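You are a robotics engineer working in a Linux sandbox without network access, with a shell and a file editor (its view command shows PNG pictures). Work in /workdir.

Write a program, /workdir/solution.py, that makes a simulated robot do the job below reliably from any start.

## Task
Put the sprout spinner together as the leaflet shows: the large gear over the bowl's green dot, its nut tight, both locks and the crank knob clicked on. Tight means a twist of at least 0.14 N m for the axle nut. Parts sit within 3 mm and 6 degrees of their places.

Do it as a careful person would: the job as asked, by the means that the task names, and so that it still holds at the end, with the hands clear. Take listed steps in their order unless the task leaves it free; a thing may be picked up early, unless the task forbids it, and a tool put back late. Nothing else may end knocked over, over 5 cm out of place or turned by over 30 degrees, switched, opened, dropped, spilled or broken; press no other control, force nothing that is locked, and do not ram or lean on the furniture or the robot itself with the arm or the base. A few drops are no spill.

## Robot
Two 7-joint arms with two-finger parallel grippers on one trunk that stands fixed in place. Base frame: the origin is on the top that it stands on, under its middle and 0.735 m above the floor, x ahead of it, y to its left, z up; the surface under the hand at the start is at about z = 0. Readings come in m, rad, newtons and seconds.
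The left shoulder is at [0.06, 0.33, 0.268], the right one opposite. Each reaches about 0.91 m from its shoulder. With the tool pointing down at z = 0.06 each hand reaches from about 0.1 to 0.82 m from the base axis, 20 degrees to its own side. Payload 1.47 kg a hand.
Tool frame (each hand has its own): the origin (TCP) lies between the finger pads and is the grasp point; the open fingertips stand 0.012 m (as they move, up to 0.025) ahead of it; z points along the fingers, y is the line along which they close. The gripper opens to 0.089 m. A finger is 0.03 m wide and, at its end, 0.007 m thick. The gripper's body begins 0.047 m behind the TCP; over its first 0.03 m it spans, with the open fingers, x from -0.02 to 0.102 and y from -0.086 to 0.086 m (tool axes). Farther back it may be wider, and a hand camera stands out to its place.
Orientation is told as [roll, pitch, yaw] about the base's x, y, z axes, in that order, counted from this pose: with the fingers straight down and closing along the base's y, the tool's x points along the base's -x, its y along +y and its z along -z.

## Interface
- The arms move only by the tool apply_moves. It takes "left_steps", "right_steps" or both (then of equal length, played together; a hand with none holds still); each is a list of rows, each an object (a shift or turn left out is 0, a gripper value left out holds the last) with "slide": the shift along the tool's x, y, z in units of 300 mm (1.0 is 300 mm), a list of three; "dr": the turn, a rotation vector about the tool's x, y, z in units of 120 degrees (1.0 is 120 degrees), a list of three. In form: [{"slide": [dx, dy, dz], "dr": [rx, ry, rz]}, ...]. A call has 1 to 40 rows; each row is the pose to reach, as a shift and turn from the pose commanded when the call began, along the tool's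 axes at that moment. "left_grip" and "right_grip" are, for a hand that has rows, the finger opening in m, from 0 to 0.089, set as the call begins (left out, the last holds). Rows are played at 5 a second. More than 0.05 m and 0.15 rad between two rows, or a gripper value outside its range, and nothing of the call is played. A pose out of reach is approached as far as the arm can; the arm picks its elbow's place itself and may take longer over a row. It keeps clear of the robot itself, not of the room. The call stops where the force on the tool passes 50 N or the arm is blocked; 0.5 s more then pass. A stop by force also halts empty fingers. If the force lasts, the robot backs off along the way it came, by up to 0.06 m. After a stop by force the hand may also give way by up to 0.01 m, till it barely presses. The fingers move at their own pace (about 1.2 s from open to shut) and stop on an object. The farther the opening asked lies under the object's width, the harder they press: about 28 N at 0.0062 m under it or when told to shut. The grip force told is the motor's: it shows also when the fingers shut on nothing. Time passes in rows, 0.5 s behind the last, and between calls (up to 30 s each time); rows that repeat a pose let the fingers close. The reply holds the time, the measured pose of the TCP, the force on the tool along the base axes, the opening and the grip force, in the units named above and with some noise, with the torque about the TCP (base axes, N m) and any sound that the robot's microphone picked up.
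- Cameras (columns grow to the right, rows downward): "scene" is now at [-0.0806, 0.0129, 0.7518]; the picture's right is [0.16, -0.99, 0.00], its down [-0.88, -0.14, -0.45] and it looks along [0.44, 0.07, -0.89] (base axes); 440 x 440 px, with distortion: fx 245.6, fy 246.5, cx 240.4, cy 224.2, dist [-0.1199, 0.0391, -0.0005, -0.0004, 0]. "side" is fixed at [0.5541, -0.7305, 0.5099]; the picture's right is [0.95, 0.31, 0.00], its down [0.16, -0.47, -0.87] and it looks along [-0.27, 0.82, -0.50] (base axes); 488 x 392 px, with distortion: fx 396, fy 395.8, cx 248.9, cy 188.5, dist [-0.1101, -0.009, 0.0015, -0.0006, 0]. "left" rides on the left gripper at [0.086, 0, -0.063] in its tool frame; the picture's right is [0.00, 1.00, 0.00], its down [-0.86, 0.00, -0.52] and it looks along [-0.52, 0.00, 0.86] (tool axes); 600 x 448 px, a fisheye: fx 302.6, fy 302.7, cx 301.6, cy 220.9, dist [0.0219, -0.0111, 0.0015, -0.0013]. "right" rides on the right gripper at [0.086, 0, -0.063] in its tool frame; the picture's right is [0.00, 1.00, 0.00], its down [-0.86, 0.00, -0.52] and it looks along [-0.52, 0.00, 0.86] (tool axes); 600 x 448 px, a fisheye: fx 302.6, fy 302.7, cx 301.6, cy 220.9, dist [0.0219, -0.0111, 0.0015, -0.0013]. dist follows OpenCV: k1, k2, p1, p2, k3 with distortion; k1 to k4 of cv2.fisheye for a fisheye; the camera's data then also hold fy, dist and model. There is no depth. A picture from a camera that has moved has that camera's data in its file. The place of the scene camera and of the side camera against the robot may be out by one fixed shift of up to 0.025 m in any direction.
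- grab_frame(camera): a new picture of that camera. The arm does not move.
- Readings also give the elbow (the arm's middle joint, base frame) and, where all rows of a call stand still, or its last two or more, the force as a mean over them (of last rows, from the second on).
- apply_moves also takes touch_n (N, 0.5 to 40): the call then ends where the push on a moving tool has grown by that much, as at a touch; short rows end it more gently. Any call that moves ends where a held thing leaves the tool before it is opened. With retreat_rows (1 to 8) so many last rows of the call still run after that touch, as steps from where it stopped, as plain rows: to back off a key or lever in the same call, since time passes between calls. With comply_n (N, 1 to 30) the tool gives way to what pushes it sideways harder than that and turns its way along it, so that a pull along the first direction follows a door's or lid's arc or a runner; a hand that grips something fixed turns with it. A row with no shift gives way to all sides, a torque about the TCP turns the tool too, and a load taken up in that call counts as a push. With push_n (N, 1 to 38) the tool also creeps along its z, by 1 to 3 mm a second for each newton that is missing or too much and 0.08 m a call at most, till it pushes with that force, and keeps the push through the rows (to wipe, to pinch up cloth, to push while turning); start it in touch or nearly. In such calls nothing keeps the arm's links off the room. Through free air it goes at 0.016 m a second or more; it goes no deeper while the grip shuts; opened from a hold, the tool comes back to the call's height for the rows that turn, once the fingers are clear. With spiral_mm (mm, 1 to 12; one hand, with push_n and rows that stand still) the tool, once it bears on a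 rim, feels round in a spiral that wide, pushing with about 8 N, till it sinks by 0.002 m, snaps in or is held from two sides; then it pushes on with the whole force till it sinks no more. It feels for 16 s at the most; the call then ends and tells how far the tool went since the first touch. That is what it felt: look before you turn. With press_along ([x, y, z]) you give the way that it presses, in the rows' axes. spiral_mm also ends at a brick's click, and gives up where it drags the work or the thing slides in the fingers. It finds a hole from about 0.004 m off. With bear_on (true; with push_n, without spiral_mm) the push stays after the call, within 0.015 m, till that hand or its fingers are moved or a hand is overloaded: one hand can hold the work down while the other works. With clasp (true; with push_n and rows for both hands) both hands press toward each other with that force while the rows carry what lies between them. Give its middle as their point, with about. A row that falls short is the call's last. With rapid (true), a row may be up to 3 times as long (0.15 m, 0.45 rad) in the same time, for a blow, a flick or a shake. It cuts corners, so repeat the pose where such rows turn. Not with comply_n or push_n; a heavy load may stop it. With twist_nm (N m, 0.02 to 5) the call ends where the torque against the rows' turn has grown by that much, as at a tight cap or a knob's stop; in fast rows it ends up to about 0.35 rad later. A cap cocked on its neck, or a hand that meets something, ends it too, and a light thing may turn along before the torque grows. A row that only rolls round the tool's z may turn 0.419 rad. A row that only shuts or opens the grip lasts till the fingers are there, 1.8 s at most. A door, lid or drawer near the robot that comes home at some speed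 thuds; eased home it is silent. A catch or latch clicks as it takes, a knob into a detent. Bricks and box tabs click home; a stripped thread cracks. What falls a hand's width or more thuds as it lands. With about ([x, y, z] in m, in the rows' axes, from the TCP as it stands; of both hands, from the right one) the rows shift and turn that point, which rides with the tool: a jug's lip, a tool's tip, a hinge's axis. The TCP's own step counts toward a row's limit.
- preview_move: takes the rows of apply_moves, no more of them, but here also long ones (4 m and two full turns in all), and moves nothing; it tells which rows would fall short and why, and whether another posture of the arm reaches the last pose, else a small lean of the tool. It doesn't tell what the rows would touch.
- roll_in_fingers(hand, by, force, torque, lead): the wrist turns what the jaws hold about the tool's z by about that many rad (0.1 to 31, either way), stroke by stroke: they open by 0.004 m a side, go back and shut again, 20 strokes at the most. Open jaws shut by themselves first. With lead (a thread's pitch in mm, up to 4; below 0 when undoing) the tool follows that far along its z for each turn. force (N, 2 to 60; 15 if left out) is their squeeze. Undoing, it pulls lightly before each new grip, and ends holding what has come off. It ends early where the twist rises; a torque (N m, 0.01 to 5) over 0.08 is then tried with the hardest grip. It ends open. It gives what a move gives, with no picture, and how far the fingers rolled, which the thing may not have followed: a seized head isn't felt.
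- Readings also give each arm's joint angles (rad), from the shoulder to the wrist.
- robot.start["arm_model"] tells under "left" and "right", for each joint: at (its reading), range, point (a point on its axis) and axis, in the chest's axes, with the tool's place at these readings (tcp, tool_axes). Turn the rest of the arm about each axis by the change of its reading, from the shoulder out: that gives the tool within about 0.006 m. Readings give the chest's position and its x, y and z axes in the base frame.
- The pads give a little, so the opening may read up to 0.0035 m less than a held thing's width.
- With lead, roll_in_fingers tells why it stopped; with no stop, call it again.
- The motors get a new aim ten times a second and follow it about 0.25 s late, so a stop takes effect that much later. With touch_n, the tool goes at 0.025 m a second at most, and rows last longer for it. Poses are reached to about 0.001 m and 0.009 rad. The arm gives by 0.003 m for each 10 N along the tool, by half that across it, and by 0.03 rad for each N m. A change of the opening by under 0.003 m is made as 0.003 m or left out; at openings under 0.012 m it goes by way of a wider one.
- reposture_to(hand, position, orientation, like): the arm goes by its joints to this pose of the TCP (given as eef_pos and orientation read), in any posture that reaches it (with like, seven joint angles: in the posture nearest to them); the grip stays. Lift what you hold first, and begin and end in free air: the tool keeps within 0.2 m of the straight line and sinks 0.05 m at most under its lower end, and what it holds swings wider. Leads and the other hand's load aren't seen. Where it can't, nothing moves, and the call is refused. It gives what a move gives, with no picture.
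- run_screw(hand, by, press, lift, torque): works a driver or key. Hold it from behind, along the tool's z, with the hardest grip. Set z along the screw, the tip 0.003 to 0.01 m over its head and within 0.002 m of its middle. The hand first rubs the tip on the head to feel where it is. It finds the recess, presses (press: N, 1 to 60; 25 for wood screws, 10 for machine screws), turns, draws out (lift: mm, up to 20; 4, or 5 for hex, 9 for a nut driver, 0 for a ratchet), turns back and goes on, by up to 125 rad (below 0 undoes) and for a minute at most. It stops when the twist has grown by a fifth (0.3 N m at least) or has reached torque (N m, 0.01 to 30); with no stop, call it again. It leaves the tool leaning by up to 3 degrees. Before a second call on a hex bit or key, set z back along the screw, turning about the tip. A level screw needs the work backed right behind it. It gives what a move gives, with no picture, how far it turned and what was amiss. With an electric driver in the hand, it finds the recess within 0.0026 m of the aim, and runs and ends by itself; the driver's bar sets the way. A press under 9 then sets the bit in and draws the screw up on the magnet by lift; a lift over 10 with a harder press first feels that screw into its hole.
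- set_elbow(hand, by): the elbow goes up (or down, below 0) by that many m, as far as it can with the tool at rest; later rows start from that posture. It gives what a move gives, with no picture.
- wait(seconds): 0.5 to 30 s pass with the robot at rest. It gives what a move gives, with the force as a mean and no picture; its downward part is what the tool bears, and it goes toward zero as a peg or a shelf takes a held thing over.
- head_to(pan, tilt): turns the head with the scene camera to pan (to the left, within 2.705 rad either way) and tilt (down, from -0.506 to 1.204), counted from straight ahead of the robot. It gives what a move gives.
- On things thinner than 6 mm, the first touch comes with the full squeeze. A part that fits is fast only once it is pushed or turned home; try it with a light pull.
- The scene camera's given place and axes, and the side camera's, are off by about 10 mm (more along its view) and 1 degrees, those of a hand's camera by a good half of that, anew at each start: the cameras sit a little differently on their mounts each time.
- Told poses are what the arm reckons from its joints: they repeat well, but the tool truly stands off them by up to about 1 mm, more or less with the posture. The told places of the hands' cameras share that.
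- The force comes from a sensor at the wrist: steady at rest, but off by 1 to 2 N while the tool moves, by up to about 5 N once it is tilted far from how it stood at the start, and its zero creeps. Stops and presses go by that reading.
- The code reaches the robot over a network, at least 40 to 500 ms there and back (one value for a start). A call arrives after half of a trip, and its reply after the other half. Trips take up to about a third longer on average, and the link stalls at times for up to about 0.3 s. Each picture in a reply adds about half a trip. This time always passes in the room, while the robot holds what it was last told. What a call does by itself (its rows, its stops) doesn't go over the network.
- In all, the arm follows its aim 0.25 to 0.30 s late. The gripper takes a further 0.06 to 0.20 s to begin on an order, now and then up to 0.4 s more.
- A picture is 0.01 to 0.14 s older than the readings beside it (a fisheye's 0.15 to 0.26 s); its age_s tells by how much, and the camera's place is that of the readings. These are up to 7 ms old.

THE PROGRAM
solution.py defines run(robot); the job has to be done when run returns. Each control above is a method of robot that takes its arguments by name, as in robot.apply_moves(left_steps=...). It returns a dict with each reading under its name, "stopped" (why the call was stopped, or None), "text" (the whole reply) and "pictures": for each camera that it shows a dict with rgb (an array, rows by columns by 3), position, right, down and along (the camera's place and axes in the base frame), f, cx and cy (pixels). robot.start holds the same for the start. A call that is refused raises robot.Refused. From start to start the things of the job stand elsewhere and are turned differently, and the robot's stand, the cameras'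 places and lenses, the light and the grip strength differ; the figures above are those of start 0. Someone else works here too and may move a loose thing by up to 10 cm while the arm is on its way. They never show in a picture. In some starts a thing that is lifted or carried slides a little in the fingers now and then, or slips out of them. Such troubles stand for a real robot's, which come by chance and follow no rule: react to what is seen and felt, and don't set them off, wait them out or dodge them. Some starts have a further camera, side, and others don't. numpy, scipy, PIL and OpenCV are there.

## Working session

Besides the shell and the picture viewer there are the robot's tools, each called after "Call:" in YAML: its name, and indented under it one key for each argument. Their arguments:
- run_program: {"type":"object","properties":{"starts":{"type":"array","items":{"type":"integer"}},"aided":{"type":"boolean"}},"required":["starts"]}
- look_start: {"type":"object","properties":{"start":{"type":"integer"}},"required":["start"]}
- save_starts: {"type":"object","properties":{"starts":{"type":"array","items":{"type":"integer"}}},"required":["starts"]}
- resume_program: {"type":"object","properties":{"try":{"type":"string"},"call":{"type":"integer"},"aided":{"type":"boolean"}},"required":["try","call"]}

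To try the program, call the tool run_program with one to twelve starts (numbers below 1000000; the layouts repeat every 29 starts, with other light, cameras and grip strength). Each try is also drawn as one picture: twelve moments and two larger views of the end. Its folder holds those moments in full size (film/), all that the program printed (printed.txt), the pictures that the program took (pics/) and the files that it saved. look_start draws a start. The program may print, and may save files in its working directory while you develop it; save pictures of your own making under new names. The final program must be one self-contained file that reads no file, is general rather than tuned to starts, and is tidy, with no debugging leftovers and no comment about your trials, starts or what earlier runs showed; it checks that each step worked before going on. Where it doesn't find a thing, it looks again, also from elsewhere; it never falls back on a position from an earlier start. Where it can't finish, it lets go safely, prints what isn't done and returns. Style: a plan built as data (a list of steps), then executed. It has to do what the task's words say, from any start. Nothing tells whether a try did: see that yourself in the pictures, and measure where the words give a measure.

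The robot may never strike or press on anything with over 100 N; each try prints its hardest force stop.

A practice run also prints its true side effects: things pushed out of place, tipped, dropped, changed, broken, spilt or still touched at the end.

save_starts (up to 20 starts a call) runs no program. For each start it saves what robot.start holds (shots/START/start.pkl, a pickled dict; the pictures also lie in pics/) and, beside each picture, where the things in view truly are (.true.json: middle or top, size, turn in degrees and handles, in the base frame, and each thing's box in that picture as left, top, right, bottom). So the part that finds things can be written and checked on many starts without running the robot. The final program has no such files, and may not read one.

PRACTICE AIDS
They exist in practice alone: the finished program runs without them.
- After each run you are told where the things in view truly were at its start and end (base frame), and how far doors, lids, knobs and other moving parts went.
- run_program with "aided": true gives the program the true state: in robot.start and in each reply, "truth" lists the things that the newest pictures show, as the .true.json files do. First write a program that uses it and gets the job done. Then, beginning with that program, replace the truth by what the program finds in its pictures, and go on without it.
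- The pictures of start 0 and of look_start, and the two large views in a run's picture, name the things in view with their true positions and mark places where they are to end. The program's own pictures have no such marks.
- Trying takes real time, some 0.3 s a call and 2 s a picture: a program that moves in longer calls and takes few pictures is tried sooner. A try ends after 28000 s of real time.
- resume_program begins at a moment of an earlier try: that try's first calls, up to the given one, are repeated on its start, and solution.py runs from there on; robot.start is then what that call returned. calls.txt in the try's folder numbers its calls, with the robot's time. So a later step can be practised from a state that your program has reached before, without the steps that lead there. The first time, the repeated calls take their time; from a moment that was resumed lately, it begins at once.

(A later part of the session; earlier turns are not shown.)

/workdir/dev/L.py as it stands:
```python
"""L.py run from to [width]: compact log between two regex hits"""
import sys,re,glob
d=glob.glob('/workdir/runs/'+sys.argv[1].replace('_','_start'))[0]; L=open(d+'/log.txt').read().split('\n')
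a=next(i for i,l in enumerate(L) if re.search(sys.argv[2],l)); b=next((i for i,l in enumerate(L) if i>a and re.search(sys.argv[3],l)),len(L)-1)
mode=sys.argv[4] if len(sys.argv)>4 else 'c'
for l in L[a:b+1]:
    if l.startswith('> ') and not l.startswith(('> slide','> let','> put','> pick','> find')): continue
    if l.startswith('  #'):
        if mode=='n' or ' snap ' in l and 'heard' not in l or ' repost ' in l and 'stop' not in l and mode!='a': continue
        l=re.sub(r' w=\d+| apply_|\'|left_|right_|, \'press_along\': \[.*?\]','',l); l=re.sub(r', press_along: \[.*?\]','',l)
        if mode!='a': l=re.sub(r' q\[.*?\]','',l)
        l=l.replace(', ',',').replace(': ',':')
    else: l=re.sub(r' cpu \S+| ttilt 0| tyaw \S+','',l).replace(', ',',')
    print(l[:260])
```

```bash
cd /workdir; cat dev/src/75_grips.py; cat dev/src/30_parts.py
```

```text
# ---------------------------------------------------------------- planning grips

BACK_OFF, LIFT = 0.065, 0.05
RELAY_COST, TOPPLING_COST, SPARE_BAND_COST = 4.0, 2.0, 3.0


def leaning_grips(kind, band, lean):
    """The best grips with the tool at one lean to the part's axis, for several heights of the fingertips above what
    the part stands or lies on, and with an upright tool also a little to either side. Each is a tool pose in the part's
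    frame and a cost for how poorly it holds."""
    contact = np.linspace([*band.at, band.z[0]], [*band.at, band.z[1]], 41) * MM
    tip, R = fingertip(band.shut), turn(Y, lean) @ FINGERS_DOWN
    aside, depth = np.array(list(itertools.product(np.arange(-14, 14.1), np.arange(0, 12, 0.5)))).T * MM
    tools = pose(R, contact[20] - apply(R, aside[:, None] * X + (tip - depth)[:, None] * Z))
    x, _, z = np.moveaxis(carry(inverse(tools), contact), -1, 0)
    inset = np.min([PAD_HALF_WIDTH - abs(x), tip - z, z - tip + PAD_LENGTH], 0)
    held = ramp(inset, 0, 5 * MM).mean(1) * length(contact[-1] - contact[0])
    cost = np.where(held > 1.2 * MM, 7 * MM / (held + 1e-9), np.inf) + 25 * abs(aside)
    way_in = np.concatenate([finger_balls(band.ajar) - [0, 0, back, 0] for back in np.linspace(0, BACK_OFF, 9)])
    closing = finger_balls(band.shut + 2.4 * MM)
    for balls, least, good in ((closing, 0.3, 1.1), (way_in, 1, 2.5), (np.array(BODY) * MM, 8, 15)):
        cost += tightness((kind.distance(carry(tools, balls[:, :3])) - balls[:, 3]).min(1), least * MM, good * MM)
    corners = carry(tools, np.array([[side * PAD_HALF_WIDTH, 0, tip] for side in (-1, 1)]))
    standing = (corners[..., 2] if math.cos(lean) > 0 else kind.height - corners[..., 2]).min(1)
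    lying = kind.radius - (corners[..., 0] * np.sign(R[0, 2])).max(1)
    limits = [(standing > a * MM) & (lying > b * MM) for a in (-np.inf, 1.6, 2.6, 4.5) for b in (-np.inf, 1.6, 3, 5)]
    limits += [side * aside > 4.5 * MM for side in (-1, 1) if lean == 0]
    choices = [np.where(limit, cost, np.inf) for limit in limits]
    return [(tools[i], cost[i]) for i in sorted({choice.argmin() for choice in choices if np.isfinite(choice.min())})]


@functools.cache
def grips(kind, band):
    leans = np.arange(-180, 180, 15) if kind.small else np.arange(-52.5, 53, 7.5)
    leans = np.r_[leans, leans + 180] if kind is LARGE_GEAR else leans
    tools, costs = map(np.array, zip(*(grip for lean in leans for grip in leaning_grips(kind, band, lean * DEG))))
    if kind.eared:
        return np.concatenate([tools, about(np.r_[band.at, 0] * MM, spin(Z, math.pi)) @ tools]), np.tile(costs, 2)
    return tools, costs + SPARE_BAND_COST * kind.bands.index(band)


def alike(kind, T):
    """The poses of a part that are as good as this one for taking hold of it."""
    if kind is LARGE_GEAR:
        return T @ spin(Z, circle(kind.teeth))
    return T[None] if kind.eared else squared(T) @ spin(Z, circle(24 if abs(T[2, 2]) > 0.5 else 72))


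def hand_cost(space, thing, band, tools):
    """A cost for how little room a hand has to shut on a thing at these tool poses, and to come and go."""
    fingers = np.concatenate([finger_balls(band.shut), finger_balls(band.ajar)])
    way_in = np.concatenate([finger_balls(band.ajar)[::2] - [0, 0, back, 0] for back in (0.012, 0.03, BACK_OFF)])
    body = np.concatenate([np.array(BODY) * MM - [0, 0, back, 0] for back in (0, BACK_OFF)])

    def over_table(poses):
        balls = np.concatenate([finger_balls(band.ajar), body[:len(BODY)]])
        return np.where((poses[:, 2, :3] @ balls[:, :3].T + poses[:, 2, 3:] > balls[:, 3]).all(1), 0, np.inf)

    def room_for(balls, least, good):
        return lambda poses: space.tightness(space.clearance(moved_balls(poses, balls), [thing], good), least, good)

    return screened(tools, over_table, room_for(body, 8 * MM, 22 * MM), room_for(fingers, MM, 3 * MM),
                    room_for(way_in, 2 * MM, 6 * MM))


def arm_cost(space, arm, band, tools, detours):
    """A cost for how hard it is for an arm to be at these tool poses, and to go from there to each of their detours."""
    def cramp(gap):
        return lambda q: 2 * space.tightness(space.arm_clearance(arm, q, gap), LEAST_CLEARANCE, 0.04)

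    q = arm.chain.postures(tools)
    cost = screened(q, arm.chain.strain, cramp(band.ajar))
    for detour in detours:
        possible = np.isfinite(cost)
        if possible.any():
            there = arm.chain.postures(detour(tools[possible]))
            jump = np.where(abs(there - q[possible]).max(1) < 1.2, 0, np.inf)
            cost[possible] += jump + 0.3 * screened(there, arm.chain.strain, cramp(band.shut))
    return cost + space.misgivings(arm, backed(tools))


def backed(tools):
    return tools @ shift(-BACK_OFF * Z)


@dataclass
class Site:
    """A pose in which a part is to be taken or put down.

    `lift` is how far straight above it the part is carried, `sweep` how far it is turned to and fro there, and
    `upright` whether the tool has to be along the part's axis. A part that topples when let go ends at the pose `after`.
    """
    pose: np.ndarray
    lift: float = LIFT
    sweep: float = 0.0
    upright: bool = False
    after: np.ndarray = None

    def costs(self, space, thing, band, arms, tools):
        """For each of the arms, a cost for holding the thing here by a band at each of these tool poses."""
        turns = [about(place_of(self.pose), spin(Z, side * self.sweep)) for side in (-1, 1) if self.sweep]

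        def along_axis(poses):
            off = length(carry(inverse(poses), place_of(self.pose) + np.outer([0, 0.04], Z))[..., :2]).max(1)
            return np.where(off < 3 * MM, 0, np.inf) if self.upright else 0.6 * np.arccos(np.clip(-poses[:, 2, 2], -1, 1))

        def room_when(motion):
            return lambda poses: hand_cost(space, thing, band, motion @ poses) / (1 + len(turns))

        hand = screened(tools, along_axis, *map(room_when, [pose(), *turns])) + TOPPLING_COST * (self.after is not None)
        detours = [backed] + [motion.__matmul__ for motion in [shift(self.lift * Z), *turns]]
        costs, possible = np.tile(hand, (len(arms), 1)), np.isfinite(hand)
        for arm, cost in zip(arms, costs):
            cost[possible] += arm_cost(space, arm, band, tools[possible], detours) if possible.any() else 0
        return costs

    def table(self, space, thing):
        """For each arm and each of the part's grips, the least cost here and the tool pose that has it."""
        tables = []
        for band in thing.kind.bands:
            tools = alike(thing.kind, self.pose)[:, None] @ grips(thing.kind, band)[0]
            costs = self.costs(space, thing, band, space.arms, tools.reshape(-1, 4, 4)).reshape(2, *tools.shape[:2])
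            tables.append((costs.min(1), tools[costs.argmin(1), np.arange(tools.shape[1])]))
        return [np.concatenate(column, 1) for column in zip(*tables)]


def free_spots(space, thing):
    """Level places with room for a thing and the hand round it: one near the thing, and one that both arms reach well."""
    places = GROUND[(abs(GROUND[..., 0] - 0.32) < 0.14) & (abs(GROUND[..., 1]) < 0.6)]
    places = places[abs(board_distance(space.boards, places)) > thing.kind.extent + 0.012]
    room = np.min([space.room.distance(places + 0.02 * Z)] + [
        length((places - other.middle)[:, :2]) - other.kind.extent
        for other in space.parts + space.fixtures[1:] if other is not thing], 0) - thing.kind.extent
    reach = np.array([abs(length(places - arm.base) - 0.38) for arm in space.arms])
    spots = []
    for remoteness in (reach.min(0) + 0.5 * length(places - thing.middle), reach.max(0)):
        cost = 0.25 * tightness(room, 0.015, 0.08) + remoteness
        if np.isfinite(cost.min(initial=np.inf)):
            spots.append(places[cost.argmin()])
    return [spot + ground_at(space.boards, spot) * Z for spot in spots]


def resting_sites(space, thing):
    """Ways to put a thing down for a new grip: upright, aslant and, if it is far over, so that it topples back."""
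    kind, sites = thing.kind, []
    ways = [(0, 0, yaw) for yaw in circle(8 if kind.eared else 1) if kind is not KNOB]
    tilts = [(tilt, tilt) for tilt in kind.lying[:1] if kind.small or tilt_of(thing.pose) > math.pi / 2]
    tilts += [kind.toppling] * bool(tilt_of(thing.pose) > kind.toppling[0] * DEG)
    ways += [(*pair, azimuth) for pair in tilts for azimuth in circle(8)]
    for spot, (*pair, azimuth) in itertools.product(free_spots(space, thing), ways):
        before, after = (resting_pose(kind, attitude(tilt * DEG, azimuth), spot * [1, 1, 0], spot[2]) for tilt in pair)
        sites.append(Site(before, after=after if pair[0] != pair[1] else None))
    return sites


def present_site(space, thing):
    """The site where a thing is now, with a lift that takes it clear of the spinner if it is on or in that."""
    return Site(thing.pose, max(0.135 - thing.bottom, 0.03) if space.on_spinner(thing) else LIFT)


def next_move(space, thing, seat):
    """The first move of the cheapest way to the seat: the arm, its band and tool pose, and the site to take the thing to."""
    bands, hold_cost = zip(*((band, cost) for band in thing.kind.bands for cost in grips(thing.kind, band)[1]))
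    (here, tools), there = present_site(space, thing).table(space, thing), seat.table(space, thing)[0] + hold_cost
    sites, onward = [seat], [there]
    if (here + there).min() > RELAY_COST + there.min() + 2:
        rests = resting_sites(space, thing)
        puts = np.array([site.table(space, thing)[0] for site in rests]).reshape(-1, *there.shape)
        takes = np.array([put if site.after is None else Site(site.after).table(space, thing)[0]
                          for site, put in zip(rests, puts)]).reshape(puts.shape)
        to_go = (takes + there).min((1, 2)) + RELAY_COST
        between = (takes[:, None] + hold_cost + puts).min((2, 3)) + RELAY_COST
        for _ in range(2):
            to_go = np.minimum(to_go, (between + to_go).min(1, initial=np.inf))
        sites, onward = sites + rests, onward + list(puts + hold_cost + to_go[:, None, None])
    total = here + np.array(onward)
    if not np.isfinite(total.min()):
        raise Trouble(f'no grip on the {thing.kind.name} leads to its seat')
    site, arm, grip = np.unravel_index(total.argmin(), total.shape)
    return space.arms[arm], bands[grip], tools[arm, grip], sites[site]
# ---------------------------------------------------------------- the parts

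@dataclass(frozen=True)
class Ring:
    """A level circular edge, in millimetres, notched to some `depth` if it has `teeth`."""
    z: float
    r: float
    at: tuple = (0, 0)
    teeth: int = 0
    depth: float = 0

    @property
    def centre(self):
        return np.array([*self.at, self.z]) * MM

    def outline(self):
        """Points on the edge, and the stretch of edge that each stands for."""
        if self.teeth:
            angles = (np.arange(self.teeth)[:, None] + [-0.35, -0.25, -0.1, 0.1, 0.25, 0.35]).ravel() / self.teeth
            radii = self.r - self.depth * np.tile([1, 0.55, 0, 0, 0.55, 1], self.teeth)
        else:
            angles = np.linspace(0, 1, 4 * math.ceil(2 + 1.5 * math.sqrt(self.r)), endpoint=False)
            radii = np.full(len(angles), self.r)
        corners = self.centre + radii[:, None] * heading(2 * math.pi * angles) * MM
        stretches = np.roll(corners, -1, 0) - corners
        return corners + stretches / 2 * bool(self.teeth), stretches


@dataclass(frozen=True)
class Band:
    """The stretch of a part that the fingers close on, in millimetres."""
    z: tuple
    width: float
    at: tuple = (0, 0)

    @property
    def shut(self):
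        return self.width * MM

    @property
    def ajar(self):
        return min(self.shut + 12 * MM, WIDEST)


@dataclass(frozen=True, eq=False)
class Kind:
    """The shape of a part, upright as in the finished spinner, with the origin in the middle of its foot.

    It is held by the first of its `bands` if that can be done. `marks` are spots of another colour (x, y, z, radius) that
    tell which way the part is turned. `lying` are the tilts, in degrees, at which it can rest aslant. Set down at the
    first tilt of `toppling`, it settles at the second.
    """
    name: str
    colour: str
    solids: tuple
    bands: tuple = ()
    rings: tuple = ()
    metal: tuple = ()
    marks: tuple = ()
    lying: tuple = ()
    toppling: tuple = (180, 180)
    eared: bool = False

    def skin(self):
        """Points on the part's edges, as balls without a size."""
        points = np.concatenate([s.rims[0].reshape(-1, 3) for s in self.solids + self.metal])
        return np.c_[points, np.zeros(len(points))]

    def height(self):
        return max(s.z[1] for s in self.solids) * MM

    def middle(self):
        return Z * self.height / 2

    def radius(self):
        return max(max(s.r) for s in self.solids) * MM

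    def extent(self):
        return length(self.skin[:, :3] - self.middle).max()

    @property
    def small(self):
        return self.radius < 0.02

    @property
    def wide(self):
        return self.radius > 0.05

    @property
    def teeth(self):
        return max([ring.teeth for ring in self.rings], default=0)

    def distance(self, points):
        return np.min([s.distance(points) for s in self.solids + self.metal], 0)

    def shows(self, points, eye):
        """Which points on the part the part itself does not hide from the eye."""
        sight = points + np.array([2.5, 5, 9, 14, 22])[:, None, None] * MM * unit(eye - points)
        return np.all([solid.distance(sight) > -0.4 * MM for solid in self.solids], (0, 1))


EARS = ((92, 0), (-92, 0))
AXLE = (0, -48)
CRANK = (25, 0)
GREEN_DOT = np.array([0, -72, 44]) * MM
BOWL_MOUTH = rod(85, 85.5, 73)

BOWL = Kind('bowl', 'white',
            (rod(0, 85.5, 64, 79, wall=5.3), *[rod(79.5, 85.5, 0.5, at=(x, 0), core=(12, 11)) for x in (-90, 90)]),
            rings=(Ring(85.5, 79), Ring(85.5, 73.7)),
            metal=tuple(rod(85.5, 103, 3.75, at=ear) for ear in EARS), eared=True)
BASKET = Kind('basket', 'green', (rod(0, 60, 56, 67, wall=4), rod(0, 4, 56), rod(0, 20, 8.8), rod(20, 26, 4.3)),
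              bands=(Band((5, 20), 17.6),), rings=(Ring(60, 67), Ring(60, 63.3), Ring(20, 9)))
DISC = Kind('drive disc', 'white', (rod(6, 10, 67), rod(0, 6, 60), rod(10, 20, 7.5)),
            bands=(Band((22, 46), 9.4),), rings=(Ring(9.8, 67), Ring(45.8, 4.7)), metal=(rod(20, 46, 4.6),))
LID = Kind('lid', 'blue',
           (rod(0, 2.4, 79), rod(2.4, 4, 79, 77.6), rod(4, 29, 1, at=(0, 33), core=(24, 5)),
            *[rod(0, 4, 11, at=ear) for ear in EARS], rod(0, 4, 0.5, core=(88, 8.5))),
           bands=(Band((6, 29), 12, at=(0, 33)),), rings=(Ring(4, 5.5), *[Ring(4, 4.7, ear) for ear in EARS]),
           metal=(rod(4, 17.5, 5, at=AXLE), rod(17.5, 29, 3.4, at=AXLE)), marks=((*AXLE, 19, 4.5),), eared=True)
LOCK = Kind('lock', 'red', (rod(0, 18, 9), rod(18, 20, 9, 7.3)),
            bands=(Band((0, 18), 18),), lying=(90,), toppling=(115, 90),
            rings=(Ring(18, 9), Ring(20, 7.3), Ring(0, 9), Ring(0, 4.5)))
SMALL_GEAR = Kind('small gear', 'yellow', (rod(0, 8, 14.5), rod(8, 19, 9.4)),
                  bands=(Band((8, 19), 18.8), Band((0, 8), 29)), lying=(112,), toppling=(45, 0),
                  rings=(Ring(19, 9.4), Ring(19, 4.5), Ring(0, 5), *[Ring(z, 15, teeth=10, depth=5.4) for z in (0, 8)]))
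LARGE_GEAR = Kind('large gear', 'orange', (rod(0, 8, 37), rod(8, 14, 11)),
                  bands=(Band((0, 8), 74.4),), lying=(-168.5,), toppling=(72, 0),
                  rings=(Ring(14, 11), Ring(14, 5), Ring(0, 5.5), *[Ring(z, 37.3, teeth=28, depth=5.2) for z in (0, 8)]),
                  metal=(rod(8, 21, 3, at=CRANK),), marks=((*CRANK, 10, 2.8), (*CRANK, 21, 3)))
NUT = Kind('nut', 'white', (rod(12, 24.3, 12.3), rod(24.3, 26, 12.3, 11), rod(0, 12, 6.75)),
           bands=(Band((12, 24.3), 24.8),), lying=(90, 65), toppling=(115, 90),
           rings=(Ring(24.3, 12.3), Ring(12, 12.3), Ring(0, 6.75), Ring(0, 3.6)))
KNOB = Kind('knob', 'black', (rod(0, 10, 6.75), rod(10, 28, 6.75, 9.3), rod(28, 39, 9.3, 9.5), rod(39, 44, 9.5, 6.5)),
            bands=(Band((25, 40), 19), Band((0, 10), 13.5)), lying=(90,), toppling=(115, 90))
PARTS = (BOWL, BASKET, LID, LARGE_GEAR, DISC, SMALL_GEAR, LOCK, LOCK, NUT, KNOB)
CLICKING = (LOCK, KNOB)


@dataclass(eq=False)
class Thing:
    """A part or a fixture at its pose.

    The pose of a part that has `fallen` is only a guess. One with no `tries` left is searched for anew.
    """
    kind: Kind
    pose: np.ndarray
    fallen: bool = False
    tries: int = 3

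    @property
    def middle(self):
        return carry(self.pose, self.kind.middle)

    @property
    def box(self):
        points = carry(self.pose, self.kind.skin[:, :3])
        return points.min(0), points.max(0)

    @property
    def bottom(self):
        return self.box[0][2]
```

```bash
cd /workdir; cat dev/t62.py; cat dev/E.py; ls runs/027_start34 | head -30; python dev/U.py 027_34 | cut -c1-220 | head -60
```

```text
from E import *
def why(name,i,vk=None):
    w=load_step(name,i); r=Try(name); seat=PLAN[i].arguments[0]
    k=int(_re.search(rf'=== STEP {i} .*?#(\d+) snap[^#]*?< locate cpu',r.log,_re.S)[1]) if 0 else None
    seg=r.log[r.log.index(f'=== STEP {i} '):]; seg=seg[:seg.index('< next_move')]
    m=_re.findall(r'< locate cpu \S+ .*? mid(\[.*?\]) tilt (\S+) yaw (\S+)',seg)[-1]
    ks=[int(a) for a in _re.findall(r'#(\d+) snap',seg)]; v=r.view(ks[-1]); st=v.state
    for t,(kn,T) in zip(w.parts,st['parts']): t.pose=T
    th=next_part(w,seat.kind,np.array(eval(m[0]))/1000); th.pose=best_nearby(w,th,[r.view(k) for k in ks[-2:]]).pose
    w.link.reading=pickle.load(open(f'{r.dir}/v{v.k:04d}.pkl','rb'))['read']
    here=present_site(w,th).table(w,th)[0]; there=seat.site(w).table(w,th)[0]
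    print(name,seat.kind.name,th.middle.round(3),round(tilt_of(th.pose)/DEG),'here',np.isfinite(here).sum(1),'there',np.isfinite(there).sum(1),'of',here.shape[1],'room at thing',w.room.distance(th.middle[None]+[[0,0,0],[0,0,.05],[0,0,.1],[0,0,.2]]).round(3),'spots',np.round(free_spots(w,th),3).tolist())
    im=show_room(w.room,3)
    for t in w.parts:
        c=cell_of(t.middle); cv2.circle(im,(int((239-c[1])*3),int((139-c[0])*3)),int(t.kind.radius*300),(0,0,255) if t is th else (255,255,255),1)
    cv2.putText(im,name,(5,20),0,.6,(0,0,0),2)
    return w,th,im[60:,120:600]
import re; _re=re; __all__=[k for k in dir() if not k.startswith("__")]
if __name__=='__main__':
    ims=[why(n,i)[2] for n,i in (('023_5',11),('023_6',11),('023_18',8),('023_27',4))]
    ims+=[show_room(load_step(n,i).room,3)[60:,120:600] for n,i in (('023_22',10),('023_9',10))]
    mont(ims,3)
"""Replay of runs made with dbg.py."""
from D import *
import re as _re
BY={k.name:k for k in PARTS}
TN={'bowl': 'spinner bowl', 'basket': 'spinner basket', 'drive disc': 'drive disc', 'lid': 'spinner lid', 'small gear': 'small gear','large gear': 'large gear', 'lock': 'lid lock', 'nut': 'axle nut', 'knob': 'black crank knob'}
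class Try:
    def __init__(s,name):
        d=s.dir=glob.glob('/workdir/runs/'+name.replace('_','_start'))[0]; s.name=name
        s.st=pickle.load(open(d+'/start.pkl' if os.path.exists(d+'/start.pkl') else f'/workdir/shots/{name.split("_")[1]}/start.pkl','rb'))
        s.w=w=Workspace(FakeRobot(s.st)); s.arms={a.name:a for a in w.arms}; s.log=open(d+'/log.txt').read(); s.cache={}
        s.calls=[(int(n),c,t.strip()) for n,c,t in _re.findall(r'#(\d+) snap (\w+) ?(.*)',s.log)]
        for h,a in s.arms.items(): View(s.st['pictures'][h],a.camera,w.start_balls).learn_cast(WORK_STRIP)
        for h,m in _re.findall(r'> calibrate (?:bowl )?(\w+)(?:(?!> calibrate).)*?< calibrate cpu \S+ (\[.*?\])',s.log,_re.S): s.arms[h].camera.mount=twist(np.array(eval(m))/1000)
        o=_re.findall(r'< calibrate_cameras cpu \S+ (\[.*?\])',s.log)
        if o: w.arms[0].camera.offset=np.array(eval(o[-1]))/1000; w.arms[1].camera.offset=-w.arms[0].camera.offset
        s.survey=s.views('photograph_table')[:5]
        for v in s.survey: v.learn_cast(WORK_STRIP)
        w.overview=s.survey
    def view(s,k):
        if k not in s.cache:
            x=pickle.load(open(f'{s.dir}/v{k:04d}.pkl','rb')); s.w.link.reading=x['read']; a=s.arms[x['cam']]; v=View(x['pic'],a.camera,s.w.robot_balls())
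            v.truth,v.tag,v.cam,v.k,v.tool,v.state=x['truth'],x['tag'],x['cam'],k,a.tool,x.get('state'); s.cache[k]=v
        return s.cache[k]
    def views(s,tag,cam=None): return [s.view(k) for k,c,t in s.calls if t.startswith(tag) and cam in (None,c)]
    def restore(s,v):
        """Puts the workspace into the state that it had when the view was taken."""
        st=v.state; w=s.w; w.parts=[Thing(BY[k],T) for k,T in st['parts']]; w.mounted=[w.parts[i] for i in st['mounted']]
        w.boards=[Thing(Kind('board','board',(rod(0,10,.5,core=c),)),T) for c,T in st['boards']]
        w.link.reading=pickle.load(open(f'{s.dir}/v{v.k:04d}.pkl','rb'))['read']
        for t,f in zip(w.parts,st.get('fallen',[])): t.fallen=f
        for a,(i,h) in zip(w.arms,st['loads']): a.load,a.hold=(w.parts[i] if i is not None else None),h; a.band=a.load and a.load.kind.bands[0]
        return w
def true_of(v,kind,near=np.zeros(3)):
    c=[t for t in v.truth or [] if t['name']==TN[kind.name]]; return min(c,key=lambda t:length(t['centre']-near)) if c else None
def true_pose(v,kind,near=np.zeros(3)):
    t=true_of(v,kind,near); return pose(turn(Z,t['yaw']*DEG),[*t['centre'][:2],t['foot_top_z'][0]])
def cmap(v,name): return cv2.cvtColor(np.uint8(255*v.colour(name)*(.5+.5*v.seen)),cv2.COLOR_GRAY2BGR)
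class _U(pickle.Unpickler):
    def persistent_load(s,i): return FakeRobot(None) if i=='robot' else next(k for k in (*PARTS,POLE,FLANGE) if k.name==i)
    def find_class(s,m,n): return globals()[n] if n in ('Workspace','Link','Arm','Chain','Camera','Thing','Kind','Solid','Room','View','Band') else super().find_class(m,n)
def load_step(name,i):
    w=_U(open(glob.glob('/workdir/runs/'+name.replace('_','_start'))[0]+f'/step{i}.pkl','rb')).load()
    w.failures=0; w.room.rough=False; w.keep_out=np.array([[*a.base[:2],z,.084] for a in w.arms for z in np.linspace(.054,.268,7)]); [setattr(a,'dead_ends',[]) for a in w.arms]; w.room.field=(ndimage.distance_transform_edt(w.room.heights[...,None]<=np.arange(0,TALLEST+.2,CELL))-.5)*CELL
    return w
def calls(name):
    f=open(glob.glob('/workdir/runs/'+name.replace('_','_start'))[0]+'/calls.pkl','rb'); o={}
    while True:
        try: x=pickle.load(f); o[x[0]]=x[1:]
        except EOFError: return o
calls.pkl
calls.txt
film
film.png
log.txt
pics
printed.txt
solution.py
start.pkl
step3.pkl
step4.pkl
step5.pkl
step6.pkl
step7.pkl
v0004.pkl
v0006.pkl
v0009.pkl
v0012.pkl
v0014.pkl
v0017.pkl
v0019.pkl
v0021.pkl
v0023.pkl
v0025.pkl
v0029.pkl
v0031.pkl
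v0033.pkl
v0035.pkl
v0037.pkl
v0039.pkl
bask 34 74s L(-0.1 -0.7 -1.4) L a7 u-1 d4.5 t7 H.56/.61(0.8 0.8 -1.2) S.63/.48(0.3 0.2 -0.6) on -1.0[0.3 -0.3] I.49(0.3 0.6 -0.8)
disc 34 64s L(-0.4 0.1 -0.0) R a-37 u0 d8.5 t38 H.39/.82(-0.3 -0.2 -1.3) S.46/.44(0.3 -0.2 -0.1) on -0.7[-0.1 -0.1] I.79(-0.2 -0.7 -1.2)
lid 34 60s L(0.5 0.3 0.5) R a-0 u-0 d11.0 t0 H.32/.84(1.9 0.1 0.3) S.65/.16(0.7 -0.4 -0.6) on 0.9[0.6 -0.2] I.66(-0.3 -0.2 -1.3)
lock1 34 310s L(-1.1 1.3 -0.0) !!no grip on the lock leads to its seat L(-0.2 0.1 -0.0) !!no grip on the lock leads to its seat L(-0.4 0.3 -0.0) !!no grip on the lock leads to its seat PHOTOGRAP L(-1.2 1.6 -0.0) !!no gri
lock2 34 462s PHOTOGRAP RECOGNISE RECOGNISE RECOGNISE !!the lock is lost: it is not where it was seen PHOTOGRAP RECOGNISE RECOGNISE RECOGNISE !!the lock is lost: it is not where it was seen PHOTOGRAP RECOGNISE RECOGNISE 
```

```bash
cd /workdir; cat dev/src/70_motion.py
```

```text
# ---------------------------------------------------------------- moving the arms

ROW_STEP, ROW_SWING = 0.04, 0.11
GOOD_CLEARANCE, LEAST_CLEARANCE = 0.025, 0.01
SEARCH_LINES = (0.33, 0.2, 0.42)


def apart(a, b):
    """The least distance between two sets of balls."""
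    between = length(a[..., :, None, :3] - b[..., None, :, :3]) - a[..., :, None, 3] - b[..., None, :, 3]
    return between.min((-1, -2))


def tightness(clearance, least, good):
    """A cost from 0 at a good clearance to 1 at the least that will do, and infinite below that."""
    return np.where(clearance < least, np.inf, ramp(clearance, good, least))


def screened(options, *tests):
    """The sum of the costs that the tests give, each test seeing only the options that are still possible."""
    cost = np.zeros(len(options))
    for test in tests:
        possible = np.isfinite(cost)
        if possible.any():
            cost[possible] += test(options[possible])
    return cost


def joint_path(stops):
    return np.concatenate([np.linspace(a, b, math.ceil(abs(b - a).max() / 0.04), endpoint=False)
                           for a, b in zip(stops, stops[1:])] + [stops[-1:]])


class Link:
    """The robot's controls, its latest readings, and how many parts it has heard click on and not pop off again."""

    def __init__(self, robot):
        self.robot, self.reading, self.clicks = robot, robot.start, 0

    def call(self, control, **arguments):
        try:
            reply = getattr(self.robot, control)(**arguments)
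        except self.robot.Refused as refusal:
            raise Blocked(f'{control} was refused: {refusal}') from refusal
        if control != 'grab_frame':
            self.reading = reply
        sounds = ' '.join(re.findall(r'heard:(.*)', reply['text']))
        self.clicks = max(self.clicks + bool(re.search('snap|click', sounds)) - ('pop' in sounds), 0)
        return reply


class Arm:
    """One arm with its gripper and camera.

    `load` is the thing it holds, by which `band`; `hold` is that thing's pose in the tool, and `grip` the tool pose on it
    that was planned. `dead_ends` are postures that the arm did not get to.
    """

    def __init__(self, name, link):
        start = link.reading
        self.name, self.link = name, link
        self.chain = Chain(start['arm_model'][name], start['chest position'], start['chest axes'])
        self.base = self.chain.shoulder * [1, 1, 0]
        self.camera = Camera()
        self.lens = inverse(self.tool) @ told_frame(start['pictures'][name])
        self.load = self.band = self.hold = self.grip = None
        self.force_at_rest, self.dead_ends = 0.0, []

    def read(self, what):
        return np.array(self.link.reading[f'{self.name}_{what}'])

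    @property
    def q(self):
        return self.read('joint angles')

    @property
    def gap(self):
        return float(np.clip(self.read('finger_gap'), 0, WIDEST))

    @property
    def tool(self):
        turned = Rotation.from_euler('xyz', self.read('orientation')).as_matrix()
        return pose(turned @ FINGERS_DOWN, self.read('eef_pos') + self.camera.offset)

    def hand(self):
        """Balls that fill the hand and what it holds, in the tool frame."""
        held = [moved_balls(self.hold, self.load.kind.skin[::3])] if self.load else []
        return np.concatenate([hand_balls(self.gap)] + held)

    def bulk(self, q):
        """A few balls that fill the whole arm and what it holds."""
        held = [[*carry(self.hold, self.load.kind.middle), self.load.kind.extent]] if self.load else []
        return np.concatenate([*self.chain.balls(q), moved_balls(self.chain.forward(q), np.array([*HAND_BULK, *held]))], -2)

    def command(self, control, **arguments):
        reply = self.link.call(control, **arguments)
        if self.load:
            thing, thing.pose = self.load, self.tool @ self.hold
            if self.gap < self.band.shut - 5 * MM:
                self.load, thing.pose, thing.fallen = None, shift(-thing.bottom * Z) @ thing.pose, True
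                raise Trouble(f'the {thing.kind.name} slipped out of the fingers')
        return reply

    def play(self, poses, grip=None, **options):
        """Takes the tool through the poses, a row for each."""
        if grip is not None:
            options[f'{self.name}_grip'] = float(grip)
        ways = [untwist(inverse(self.tool) @ T).round(6) for T in poses]
        rows = [{'slide': (way[:3] / 0.3).tolist(), 'dr': (way[3:] / (120 * DEG)).tolist()} for way in ways]
        return self.command('apply_moves', **{f'{self.name}_steps': rows}, **options)

    def go(self, target, step=ROW_STEP, swing=ROW_SWING, rest=1, **options):
        """Moves the tool in a straight line. The elbow drifts meanwhile, so this is for short ways."""
        return self.play(line(self.tool, target, step, swing) + [target] * rest, **options)

    def settle(self, target):
        """Takes up what the tool is still off a pose, and notes the force reading in free air."""
        for _ in range(2):
            if self.miss(target) > 0.6 * MM:
                self.go(target)
        self.force_at_rest = self.read('contact_force')[2]

    def feel_to(self, target, step, force):
        """Moves straight to a pose in rows of a given length, and tells whether a touch ended the move."""
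        poses = line(self.tool, target, step, 0.02) + [target]
        return any(self.play(poses[i:i + 40], touch_n=force)['stopped'] for i in range(0, len(poses), 40))

    def press(self, force, poses=None, lean=np.zeros(3), **options):
        """Pushes downward with a force, on the spot or while going through some poses."""
        return self.play(poses or [self.tool] * 6, push_n=float(np.clip(force + self.force_at_rest, 1, 38)),
                         press_along=(unit(lean - Z) @ self.tool[:3, :3]).tolist(), **options)

    def reposture(self, q, target):
        """Has the robot take the arm to a posture in one go, and tells whether it agreed to."""
        try:
            reply = self.command('reposture_to', hand=self.name, position=(place_of(target) - self.camera.offset).tolist(),
                                 orientation=euler_angles(target[:3, :3] @ FINGERS_DOWN), like=q.tolist())
        except Blocked:
            return False
        if reply['stopped'] or self.miss(target) > 8 * MM:
            raise Blocked(f'the {self.name} arm was stopped on its way: {reply["stopped"]}')
        return True

    def swing_to(self, q, target):
        """Moves the joints evenly to a posture, in shorter legs where the tool would stray far or the robot refuses."""
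        tcp, leg = place_of(self.chain.forward(np.linspace(self.q, q, 9))), abs(q - self.q).max()
        bulge, sag = length(tcp - np.linspace(tcp[0], tcp[-1], 9)).max(), min(tcp[[0, -1], 2]) - tcp[:, 2].min()
        if bulge < 0.12 and sag < 0.03 and leg < math.pi:
            if self.reposture(q, target):
                return
            if leg < 1:
                raise Blocked(f'the robot finds no way for the {self.name} arm')
        halfway = (self.q + q) / 2
        self.swing_to(halfway, self.chain.forward(halfway))
        self.swing_to(q, target)

    def follow(self, stops, target=None):
        for q in stops[1:-1]:
            if min(abs(q - self.q).max(), abs(q - stops[-1]).max()) > 0.03:
                self.dead_ends.append(q)
                self.swing_to(q, self.chain.forward(q))
                self.dead_ends.pop()
        self.swing_to(stops[-1], self.chain.forward(stops[-1]) if target is None else target)

    def miss(self, target):
        """How far the tool stands off a pose, a turn counting by what it does 0.05 m away."""
        way = untwist(inverse(self.tool) @ target)
        return length(way[:3]) + 0.05 * length(way[3:])

    def set_fingers(self, gap):
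        return self.play([self.tool], grip=gap)

    def facing(self, target, distance, azimuth, pitch):
        """The tool poses that put the target in the middle of the hand camera's picture."""
        R = turn(Z, azimuth) @ turn(Y, pitch) @ FINGERS_DOWN
        return pose(R, target - R @ carry(self.lens, distance * Z)).reshape(-1, 4, 4)

    def raised(self, q, height):
        tool = self.chain.forward(q)
        above = q if tool[2, 3] >= height else self.chain.posture(shift(Z * (height - tool[2, 3])) @ tool)
        return above if above is not None and abs(above - q).max() < 1.5 else None

    def resting(self, azimuth, radius, height, like):
        """A posture with the fingers down and the last joint as in `like`."""
        q = self.chain.posture(pose(turn(Z, math.pi) @ FINGERS_DOWN, self.base + radius * X + height * Z))
        return np.r_[q[0] + azimuth * self.chain.axis[0, 2], q[1:6], like[6]]

    def routes(self, goal):
        """Lists of postures that lead to the goal, the plainest first."""
        start, middle = self.q, (self.q + goal) / 2
        ends = [angle_about(Z, X, place_of(self.chain.forward(q)) - self.base) for q in (start, goal)]
        detours = [[]] + [[self.resting(np.mean(ends), *via, middle)] for via in ((0.42, 0.3), (0.32, 0.36))]
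        detours += [[self.resting(azimuth, *via, q) for azimuth, q in zip(ends, (start, goal))]
                    for via in ((0.42, 0.3), (0.55, 0.33), (0.3, 0.3))]
        for detour in detours:
            for leave, arrive in ((0, 0), (0.18, 0), (0, 0.18), (0.18, 0.18), (0.25, 0.25), (0.33, 0.33)):
                stops = [start, self.raised(start, leave), *detour, self.raised(goal, arrive), goal]
                if all(q is not None and all(abs(q - dead).max() > 0.05 for dead in self.dead_ends) for q in stops[1:-1]):
                    yield stops


class Workspace:
    """Both arms and all that they must keep clear of."""

    def __init__(self, robot):
        self.link = Link(robot)
        self.arms = [Arm(name, self.link) for name in ('left', 'right')]
        self.fixtures = [Thing(POLE, pose())] + [Thing(FLANGE, shift(arm.base)) for arm in self.arms]
        self.columns = np.concatenate([arm.chain.column for arm in self.arms])
        self.keep_out = np.concatenate([arm.chain.keep_out for arm in self.arms])
        self.boards, self.parts, self.room = [], [], None
        self.mounted, self.overview, self.setbacks, self.empty_places = [], [], [], []
        self.start_balls, self.dice = self.robot_balls(), np.random.default_rng(0)
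        self.search_lines, self.failures = itertools.cycle(SEARCH_LINES), 0

    def tightness(self, clearance, least, good):
        """As the function of that name, but making do with less room the more often the present step has failed."""
        return tightness(clearance, least * max(0.8 ** self.failures, 0.4), good)

    @property
    def loose(self):
        return [thing for thing in self.parts if thing not in self.mounted]

    @property
    def clicks_wanted(self):
        return sum(thing.kind in CLICKING for thing in self.mounted)

    def mounted_part(self, kind):
        return next(thing for thing in self.mounted if thing.kind is kind)

    def on_spinner(self, thing):
        return bool(self.mounted) and thing.middle[2] > 0.03 and length((thing.middle - self.mounted[0].middle)[:2]) < 0.115

    def other(self, arm):
        return self.arms[arm is self.arms[0]]

    def robot_balls(self):
        return np.concatenate([self.columns, POLE_BALLS] + [group for arm in self.arms for group in (
            [[*arm.base, 0.06]], *arm.chain.balls(arm.q), moved_balls(arm.tool, hand_balls(arm.gap)))])

    def clearance(self, balls, ignore=(), far=FAR):
        """How far sets of balls stay from the table and all that stands on it, up to `far`."""
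        points, radii = balls[..., :3].reshape(-1, 3), balls[..., 3].ravel()
        distance, reach = np.minimum(points[:, 2], self.room.distance(points)), radii.max() + far
        low, high = points.min(0) - reach, points.max(0) + reach
        for thing in self.fixtures + self.boards + self.parts:
            lowest, highest = thing.box
            if thing not in ignore and (lowest < high).all() and (highest > low).all():
                near = np.flatnonzero(points[:, 2] - radii < highest[2] + far)
                near = near[length(points[near] - np.clip(points[near], lowest, highest)) < radii[near] + far]
                distance[near] = np.minimum(distance[near], thing.kind.distance(carry(inverse(thing.pose), points[near])))
        return np.minimum((distance - radii).reshape(balls.shape[:-1]).min(-1), far)

    def arm_clearance(self, arm, q, gap):
        """How far an arm stays from the room, from both columns and from itself.

        The robot itself keeps its fingers out of a wider zone round the columns, whose edge counts as the least clearance.
        """
        (inner, outer), tool = arm.chain.balls(q), arm.chain.forward(q)
        hand, fingers = moved_balls(tool, hand_balls(gap)[::2]), moved_balls(tool, finger_balls(gap))
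        other = self.other(arm).chain
        shoulder = np.r_[other.column, [[*other.shoulder, 0.08]]]
        return np.min([self.clearance(outer, [arm.load]), apart(outer, shoulder), apart(hand, shoulder),
                       apart(hand, arm.chain.column), apart(hand, inner), apart(fingers, self.keep_out) + LEAST_CLEARANCE], 0)

    def posture_clearance(self, arm, q):
        hand = moved_balls(arm.chain.forward(q), arm.hand())
        return np.minimum(self.clearance(hand, [arm.load]), self.arm_clearance(arm, q, arm.gap))

    def route_clearance(self, arm, stops, avoid=None):
        """The least clearance along a route, leaving aside the stretches that just lead out of a tight end."""
        path = joint_path(stops)
        clearance = self.posture_clearance(arm, path)
        if avoid is not None:
            clearance = np.minimum(clearance, apart(arm.bulk(path), avoid))
        tcp = place_of(arm.chain.forward(path))
        eased = np.min([clearance[end] - 2 * MM + 0.15 * length(tcp - tcp[end]) for end in (0, -1)], 0)
        return clearance[clearance < eased].min(initial=FAR)

    def free_routes(self, arm, goal, avoid=None):
        """The plain routes with good clearance, then those with just enough, and then roundabout ones."""
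        tight = []
        for stops in arm.routes(goal):
            clearance = self.route_clearance(arm, stops, avoid)
            if clearance > GOOD_CLEARANCE:
                yield stops
            elif clearance > LEAST_CLEARANCE:
                tight.append((-clearance, len(tight), stops))
        yield from (stops for _, _, stops in sorted(tight))
        detours = [[arm.q, *vias, goal] for vias in itertools.product(*(self.ways_out(arm, q, avoid) for q in (arm.q, goal)))]
        for stops in sorted(detours, key=lambda stops: abs(np.diff(stops, axis=0)).max(1).sum())[:80]:
            if self.route_clearance(arm, stops, avoid) > LEAST_CLEARANCE:
                yield stops

    def ways_out(self, arm, end, avoid):
        """Some roomy postures, picked at random, to which there is a free way from a given one."""
        spread = np.linspace(0.15, 1.2, 300)[:, None] * [1, 1, 0, 1, 1, 1, 0.5]
        q = end + spread * self.dice.normal(size=spread.shape)
        q = q[np.isfinite(arm.chain.strain(q))]
        q = q[self.posture_clearance(arm, q) > 0.045]
        return [via for via in q[::1 + len(q) // 40] if self.route_clearance(arm, [end, via], avoid) > LEAST_CLEARANCE]

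    def make_way(self, idle, swept):
        """Parks the idle arm where the working one, sweeping through these balls, will not come."""
        if apart(idle.bulk(idle.q), swept) > 0.04:
            return True
        working, side = self.other(idle), np.sign(idle.base[1])
        spots = np.array([idle.resting(side * azimuth * DEG, radius, height, idle.q) for azimuth in range(-30, 110, 15)
                          for radius, height in ((0.3, 0.36), (0.42, 0.36), (0.3, 0.55))])
        room = apart(idle.bulk(spots), swept)
        merit = np.minimum(room, 0.2) - 0.04 * abs(spots - idle.q).max(1)
        good = np.flatnonzero((room > 5 * MM) & (self.posture_clearance(idle, spots) > GOOD_CLEARANCE))
        for q in spots[good[np.argsort(-merit[good])][:4]]:
            for stops in self.free_routes(idle, q, working.bulk(working.q)):
                idle.follow(stops)
                return True
        return False

    def travel(self, arm, target, then=()):
        """Takes an arm to a tool pose, with room to go on to the poses `then`. A pose that it fails at is remembered."""
        self.setbacks.append((arm, target))
        goal, *onward = arm.chain.postures(np.array([target, *then]))
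        if not np.isfinite([goal, *onward]).all():
            raise Blocked(f'the {arm.name} arm does not reach there')
        for stops in itertools.islice(self.free_routes(arm, goal), 4):
            swept = arm.bulk(np.array([*joint_path(stops)[::3], goal, *onward])).reshape(-1, 4)
            if self.make_way(self.other(arm), swept):
                arm.follow(stops, target)
                self.setbacks.pop()
                return
        raise Blocked(f'the {arm.name} arm has no free way')

    def misgivings(self, arm, tools):
        """A cost for tool poses that resemble those at which the arm has failed."""
        cost = np.zeros(len(tools))
        for _, failed in filter(lambda setback: setback[0] is arm, self.setbacks):
            cost += 3 * np.exp(-(length(place_of(tools - failed)) / 0.1) ** 2 - ((tools - failed)[:, :3, :3] ** 2).sum((1, 2)))
        return cost

    def effort(self, arm, tools):
        """A cost for bringing the arm to each of these tool poses; infinite where it cannot be there."""
        def posture_cost(q):
            return 0.25 * abs(q - arm.q).max(1) + 2 * self.tightness(self.posture_clearance(arm, q), LEAST_CLEARANCE, 0.04)

        return screened(arm.chain.postures(tools), arm.chain.strain, posture_cost)

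    def reach_best(self, options, then=lambda tool: []):
        """Takes an arm to the cheapest that it can get to of some tool poses, given as (arm, poses, costs)."""
        choices = [(arm, tools, costs + self.effort(arm, tools)) for arm, tools, costs in options]
        for _ in range(4):
            ranked = [(arm, tools, costs + self.misgivings(arm, tools)) for arm, tools, costs in choices]
            arm, tools, costs = min(ranked, key=lambda choice: choice[2].min())
            if np.isfinite(costs.min()):
                with contextlib.suppress(Blocked):
                    self.travel(arm, tools[costs.argmin()], then(tools[costs.argmin()]))
                    return arm
        raise Blocked('no arm gets to where it is needed')

    def snap(self, arm):
        picture = self.link.call('grab_frame', camera=arm.name)['pictures'][arm.name]
        return View(picture, arm.camera, self.robot_balls())
```

```bash
cd /workdir; python dev/L.py 027_34 "=== STEP 6" "=== STEP 7" n | cut -c1-200 | head -70; python dev/L.py 024_5 "=== STEP 6" "=== STEP 8" n | cut -c1-200 | grep -E "locate|next_move|STEP|pick_up" | head -20
```

```text
=== STEP 6 click the first lock on call 180 t=310
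< best_nearby q 0.36 lock mid[154.3,-3.7,10.0] tilt 0.0 yaw -19.7 ERR[-1.7,2.3,-0.0]
< best_nearby q 0.37 lock mid[154.9,-4.7,10.0] tilt 0.0 yaw -27.1 ERR[-1.1,1.3,-0.0]
> find_open_end lock
< locate lock mid[154.9,-4.7,10.0] tilt 0.0 yaw -27.1 ERR[-1.1,1.3,-0.0]
< next_move TROUBLE no grip on the lock leads to its seat
PRINT click the first lock on: no grip on the lock leads to its seat
< best_nearby q 0.41 lock mid[154.3,-4.7,10.0] tilt 0.0 yaw -17.6 ERR[-1.7,1.3,-0.0]
< best_nearby q 0.38 lock mid[155.2,-5.1,10.0] tilt 0.0 yaw -27.2 ERR[-0.8,0.9,-0.0]
< best_nearby q 0.43 lock mid[155.0,-6.3,20.0] tilt 0.0 yaw -6.6 ERR[-1.0,-0.3,10.0]
< best_nearby q 0.34 lock mid[155.8,-5.9,10.0] tilt 0.0 yaw -21.5 ERR[-0.2,0.1,-0.0]
> find_open_end lock
< locate lock mid[155.8,-5.9,10.0] tilt 0.0 yaw -21.5 ERR[-0.2,0.1,-0.0]
< next_move TROUBLE no grip on the lock leads to its seat
PRINT click the first lock on: no grip on the lock leads to its seat
< best_nearby q 0.35 lock mid[151.9,-6.5,19.0] tilt 90.0 yaw -164.0 ERR[-4.1,-0.5,9.0]
< best_nearby q 0.35 lock mid[155.6,-5.7,10.0] tilt 0.0 yaw -26.8 ERR[-0.4,0.3,-0.0]
> find_open_end lock
< locate lock mid[155.6,-5.7,10.0] tilt 0.0 yaw -26.8 ERR[-0.4,0.3,-0.0]
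< next_move TROUBLE no grip on the lock leads to its seat
PRINT click the first lock on: no grip on the lock leads to its seat
< chart_table 
     bowl mid[340.6,-171.3,42.8] tilt 0.0 yaw -85.6 ERR[-0.4,-0.3,-0.5]
     basket mid[340.6,-171.3,40.0] tilt 0.0 yaw -77.6 ERR[-0.4,-0.3,0.0]
     lid mid[340.6,-171.3,100.1] tilt 0.0 yaw -85.8 ERR[-0.4,-0.3,0.1]
     large gear mid[165.6,-431.1,9.3] tilt 168.5 yaw -170.5 ERR[4.2,2.3,-10.1] ttilt 9
     drive disc mid[340.6,-171.3,74.0] tilt 0.0 yaw 22.1 ERR[-0.4,-0.3,0.0]
     small gear mid[442.8,21.7,19.5] tilt 0.0 yaw 22.0 ERR[0.8,-0.3,-0.5]
     lock mid[250.3,-698.1,10.0] tilt 0.0 yaw -0.7 ERR[1.3,0.9,-0.0]
     nut mid[441.8,-321.3,13.0] tilt 0.0 yaw -6.2 ERR[-0.2,-0.3,-0.0]
     knob mid[318.0,-350.5,9.5] tilt 90.0 yaw -12.1 ERR[0.0,-0.5,-0.5] ttilt 90
     lock mid[156.4,-11.9,20.0] tilt 0.0 yaw -3.0 ERR[0.4,-5.9,10.0]
< best_nearby q 0.35 lock mid[154.5,-4.5,10.0] tilt 0.0 yaw -19.8 ERR[-1.5,1.5,-0.0]
< best_nearby q 0.37 lock mid[154.8,-4.4,10.0] tilt 0.0 yaw -25.7 ERR[-1.2,1.6,-0.0]
> find_open_end lock
< locate lock mid[154.8,-4.4,10.0] tilt 0.0 yaw -25.7 ERR[-1.2,1.6,-0.0]
< next_move TROUBLE no grip on the lock leads to its seat
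PRINT click the first lock on: no grip on the lock leads to its seat
< best_nearby q 0.41 lock mid[154.7,-5.4,10.0] tilt 0.0 yaw -21.1 ERR[-1.3,0.6,-0.0]
< best_nearby q 0.39 lock mid[155.3,-5.4,10.0] tilt 0.0 yaw -31.4 ERR[-0.7,0.6,-0.0]
> find_open_end lock
< locate lock mid[155.3,-5.4,10.0] tilt 0.0 yaw -31.4 ERR[-0.7,0.6,-0.0]
< next_move TROUBLE no grip on the lock leads to its seat
PRINT click the first lock on: no grip on the lock leads to its seat
< best_nearby q 0.40 lock mid[155.2,-6.0,10.0] tilt 0.0 yaw -20.7 ERR[-0.8,-0.0,-0.0]
< best_nearby q 0.38 lock mid[155.2,-5.8,10.0] tilt 0.0 yaw -34.9 ERR[-0.8,0.2,-0.0]
> find_open_end lock
< locate lock mid[155.2,-5.8,10.0] tilt 0.0 yaw -34.9 ERR[-0.8,0.2,-0.0]
< next_move TROUBLE no grip on the lock leads to its seat
PRINT click the first lock on: no grip on the lock leads to its seat
< chart_table 
     bowl mid[340.6,-171.3,42.8] tilt 0.0 yaw -85.6 ERR[-0.4,-0.3,-0.5]
     basket mid[340.6,-171.3,40.0] tilt 0.0 yaw -77.6 ERR[-0.4,-0.3,0.0]
     lid mid[340.6,-171.3,100.1] tilt 0.0 yaw -85.8 ERR[-0.4,-0.3,0.1]
     large gear mid[165.6,-431.1,9.3] tilt 168.5 yaw -170.5 ERR[4.2,2.3,-10.1] ttilt 9
     drive disc mid[340.6,-171.3,74.0] tilt 0.0 yaw 22.1 ERR[-0.4,-0.3,0.0]
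     small gear mid[442.8,21.7,19.5] tilt 0.0 yaw 22.0 ERR[0.8,-0.3,-0.5]
     lock mid[250.3,-698.1,10.0] tilt 0.0 yaw -0.7 ERR[1.3,0.9,-0.0]
     nut mid[441.8,-321.3,13.0] tilt 0.0 yaw -6.2 ERR[-0.2,-0.3,-0.0]
     knob mid[318.0,-350.5,9.5] tilt 90.0 yaw -12.1 ERR[0.0,-0.5,-0.5] ttilt 90
     lock mid[165.3,-9.2,20.0] tilt 0.0 yaw -0.1 ERR[9.3,-3.2,10.0]
< best_nearby q 0.38 lock mid[155.2,-6.2,10.0] tilt 0.0 yaw -21.0 ERR[-0.8,-0.2,-0.0]
< best_nearby q 0.37 lock mid[155.7,-5.9,10.0] tilt 0.0 yaw -35.8 ERR[-0.3,0.1,-0.0]
> find_open_end lock
< locate lock mid[155.7,-5.9,10.0] tilt 0.0 yaw -35.8 ERR[-0.3,0.1,-0.0]
< next_move TROUBLE no grip on the lock leads to its seat
PRINT click the first lock on: no grip on the lock leads to its seat
< best_nearby q 0.43 lock mid[156.3,-5.3,10.0] tilt 0.0 yaw -27.2 ERR[0.3,0.7,-0.0]
< best_nearby q 0.41 lock mid[156.2,-5.3,10.0] tilt 0.0 yaw -36.7 ERR[0.2,0.7,-0.0]
> find_open_end lock
=== STEP 6 click the first lock on call 185 t=364
< locate lock mid[154.9,-5.9,10.0] tilt 0.0 yaw -40.3 ERR[-1.1,0.1,-0.0]
< next_move right a-30 u11 d2.5 t30 SEAT
> pick_up lock right
< pick_up q 0.65 seen 1.00 lock mid[155.3,-6.7,59.9] tilt 0.4 yaw -40.4 ERR[-0.7,-0.7,49.9]
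=== STEP 7 click the second lock on call 220 t=435
< locate lock mid[249.1,-698.9,10.0] tilt 0.0 yaw -43.5 ERR[0.1,0.1,-0.0]
< next_move right a-0 u0 d6.0 t0 SEAT
> pick_up lock right
< pick_up q 0.63 seen 1.00 lock mid[249.4,-698.8,60.5] tilt 0.3 yaw -43.5 ERR[0.4,0.2,50.5]
=== STEP 8 small gear onto the shaft call 248 t=492
```

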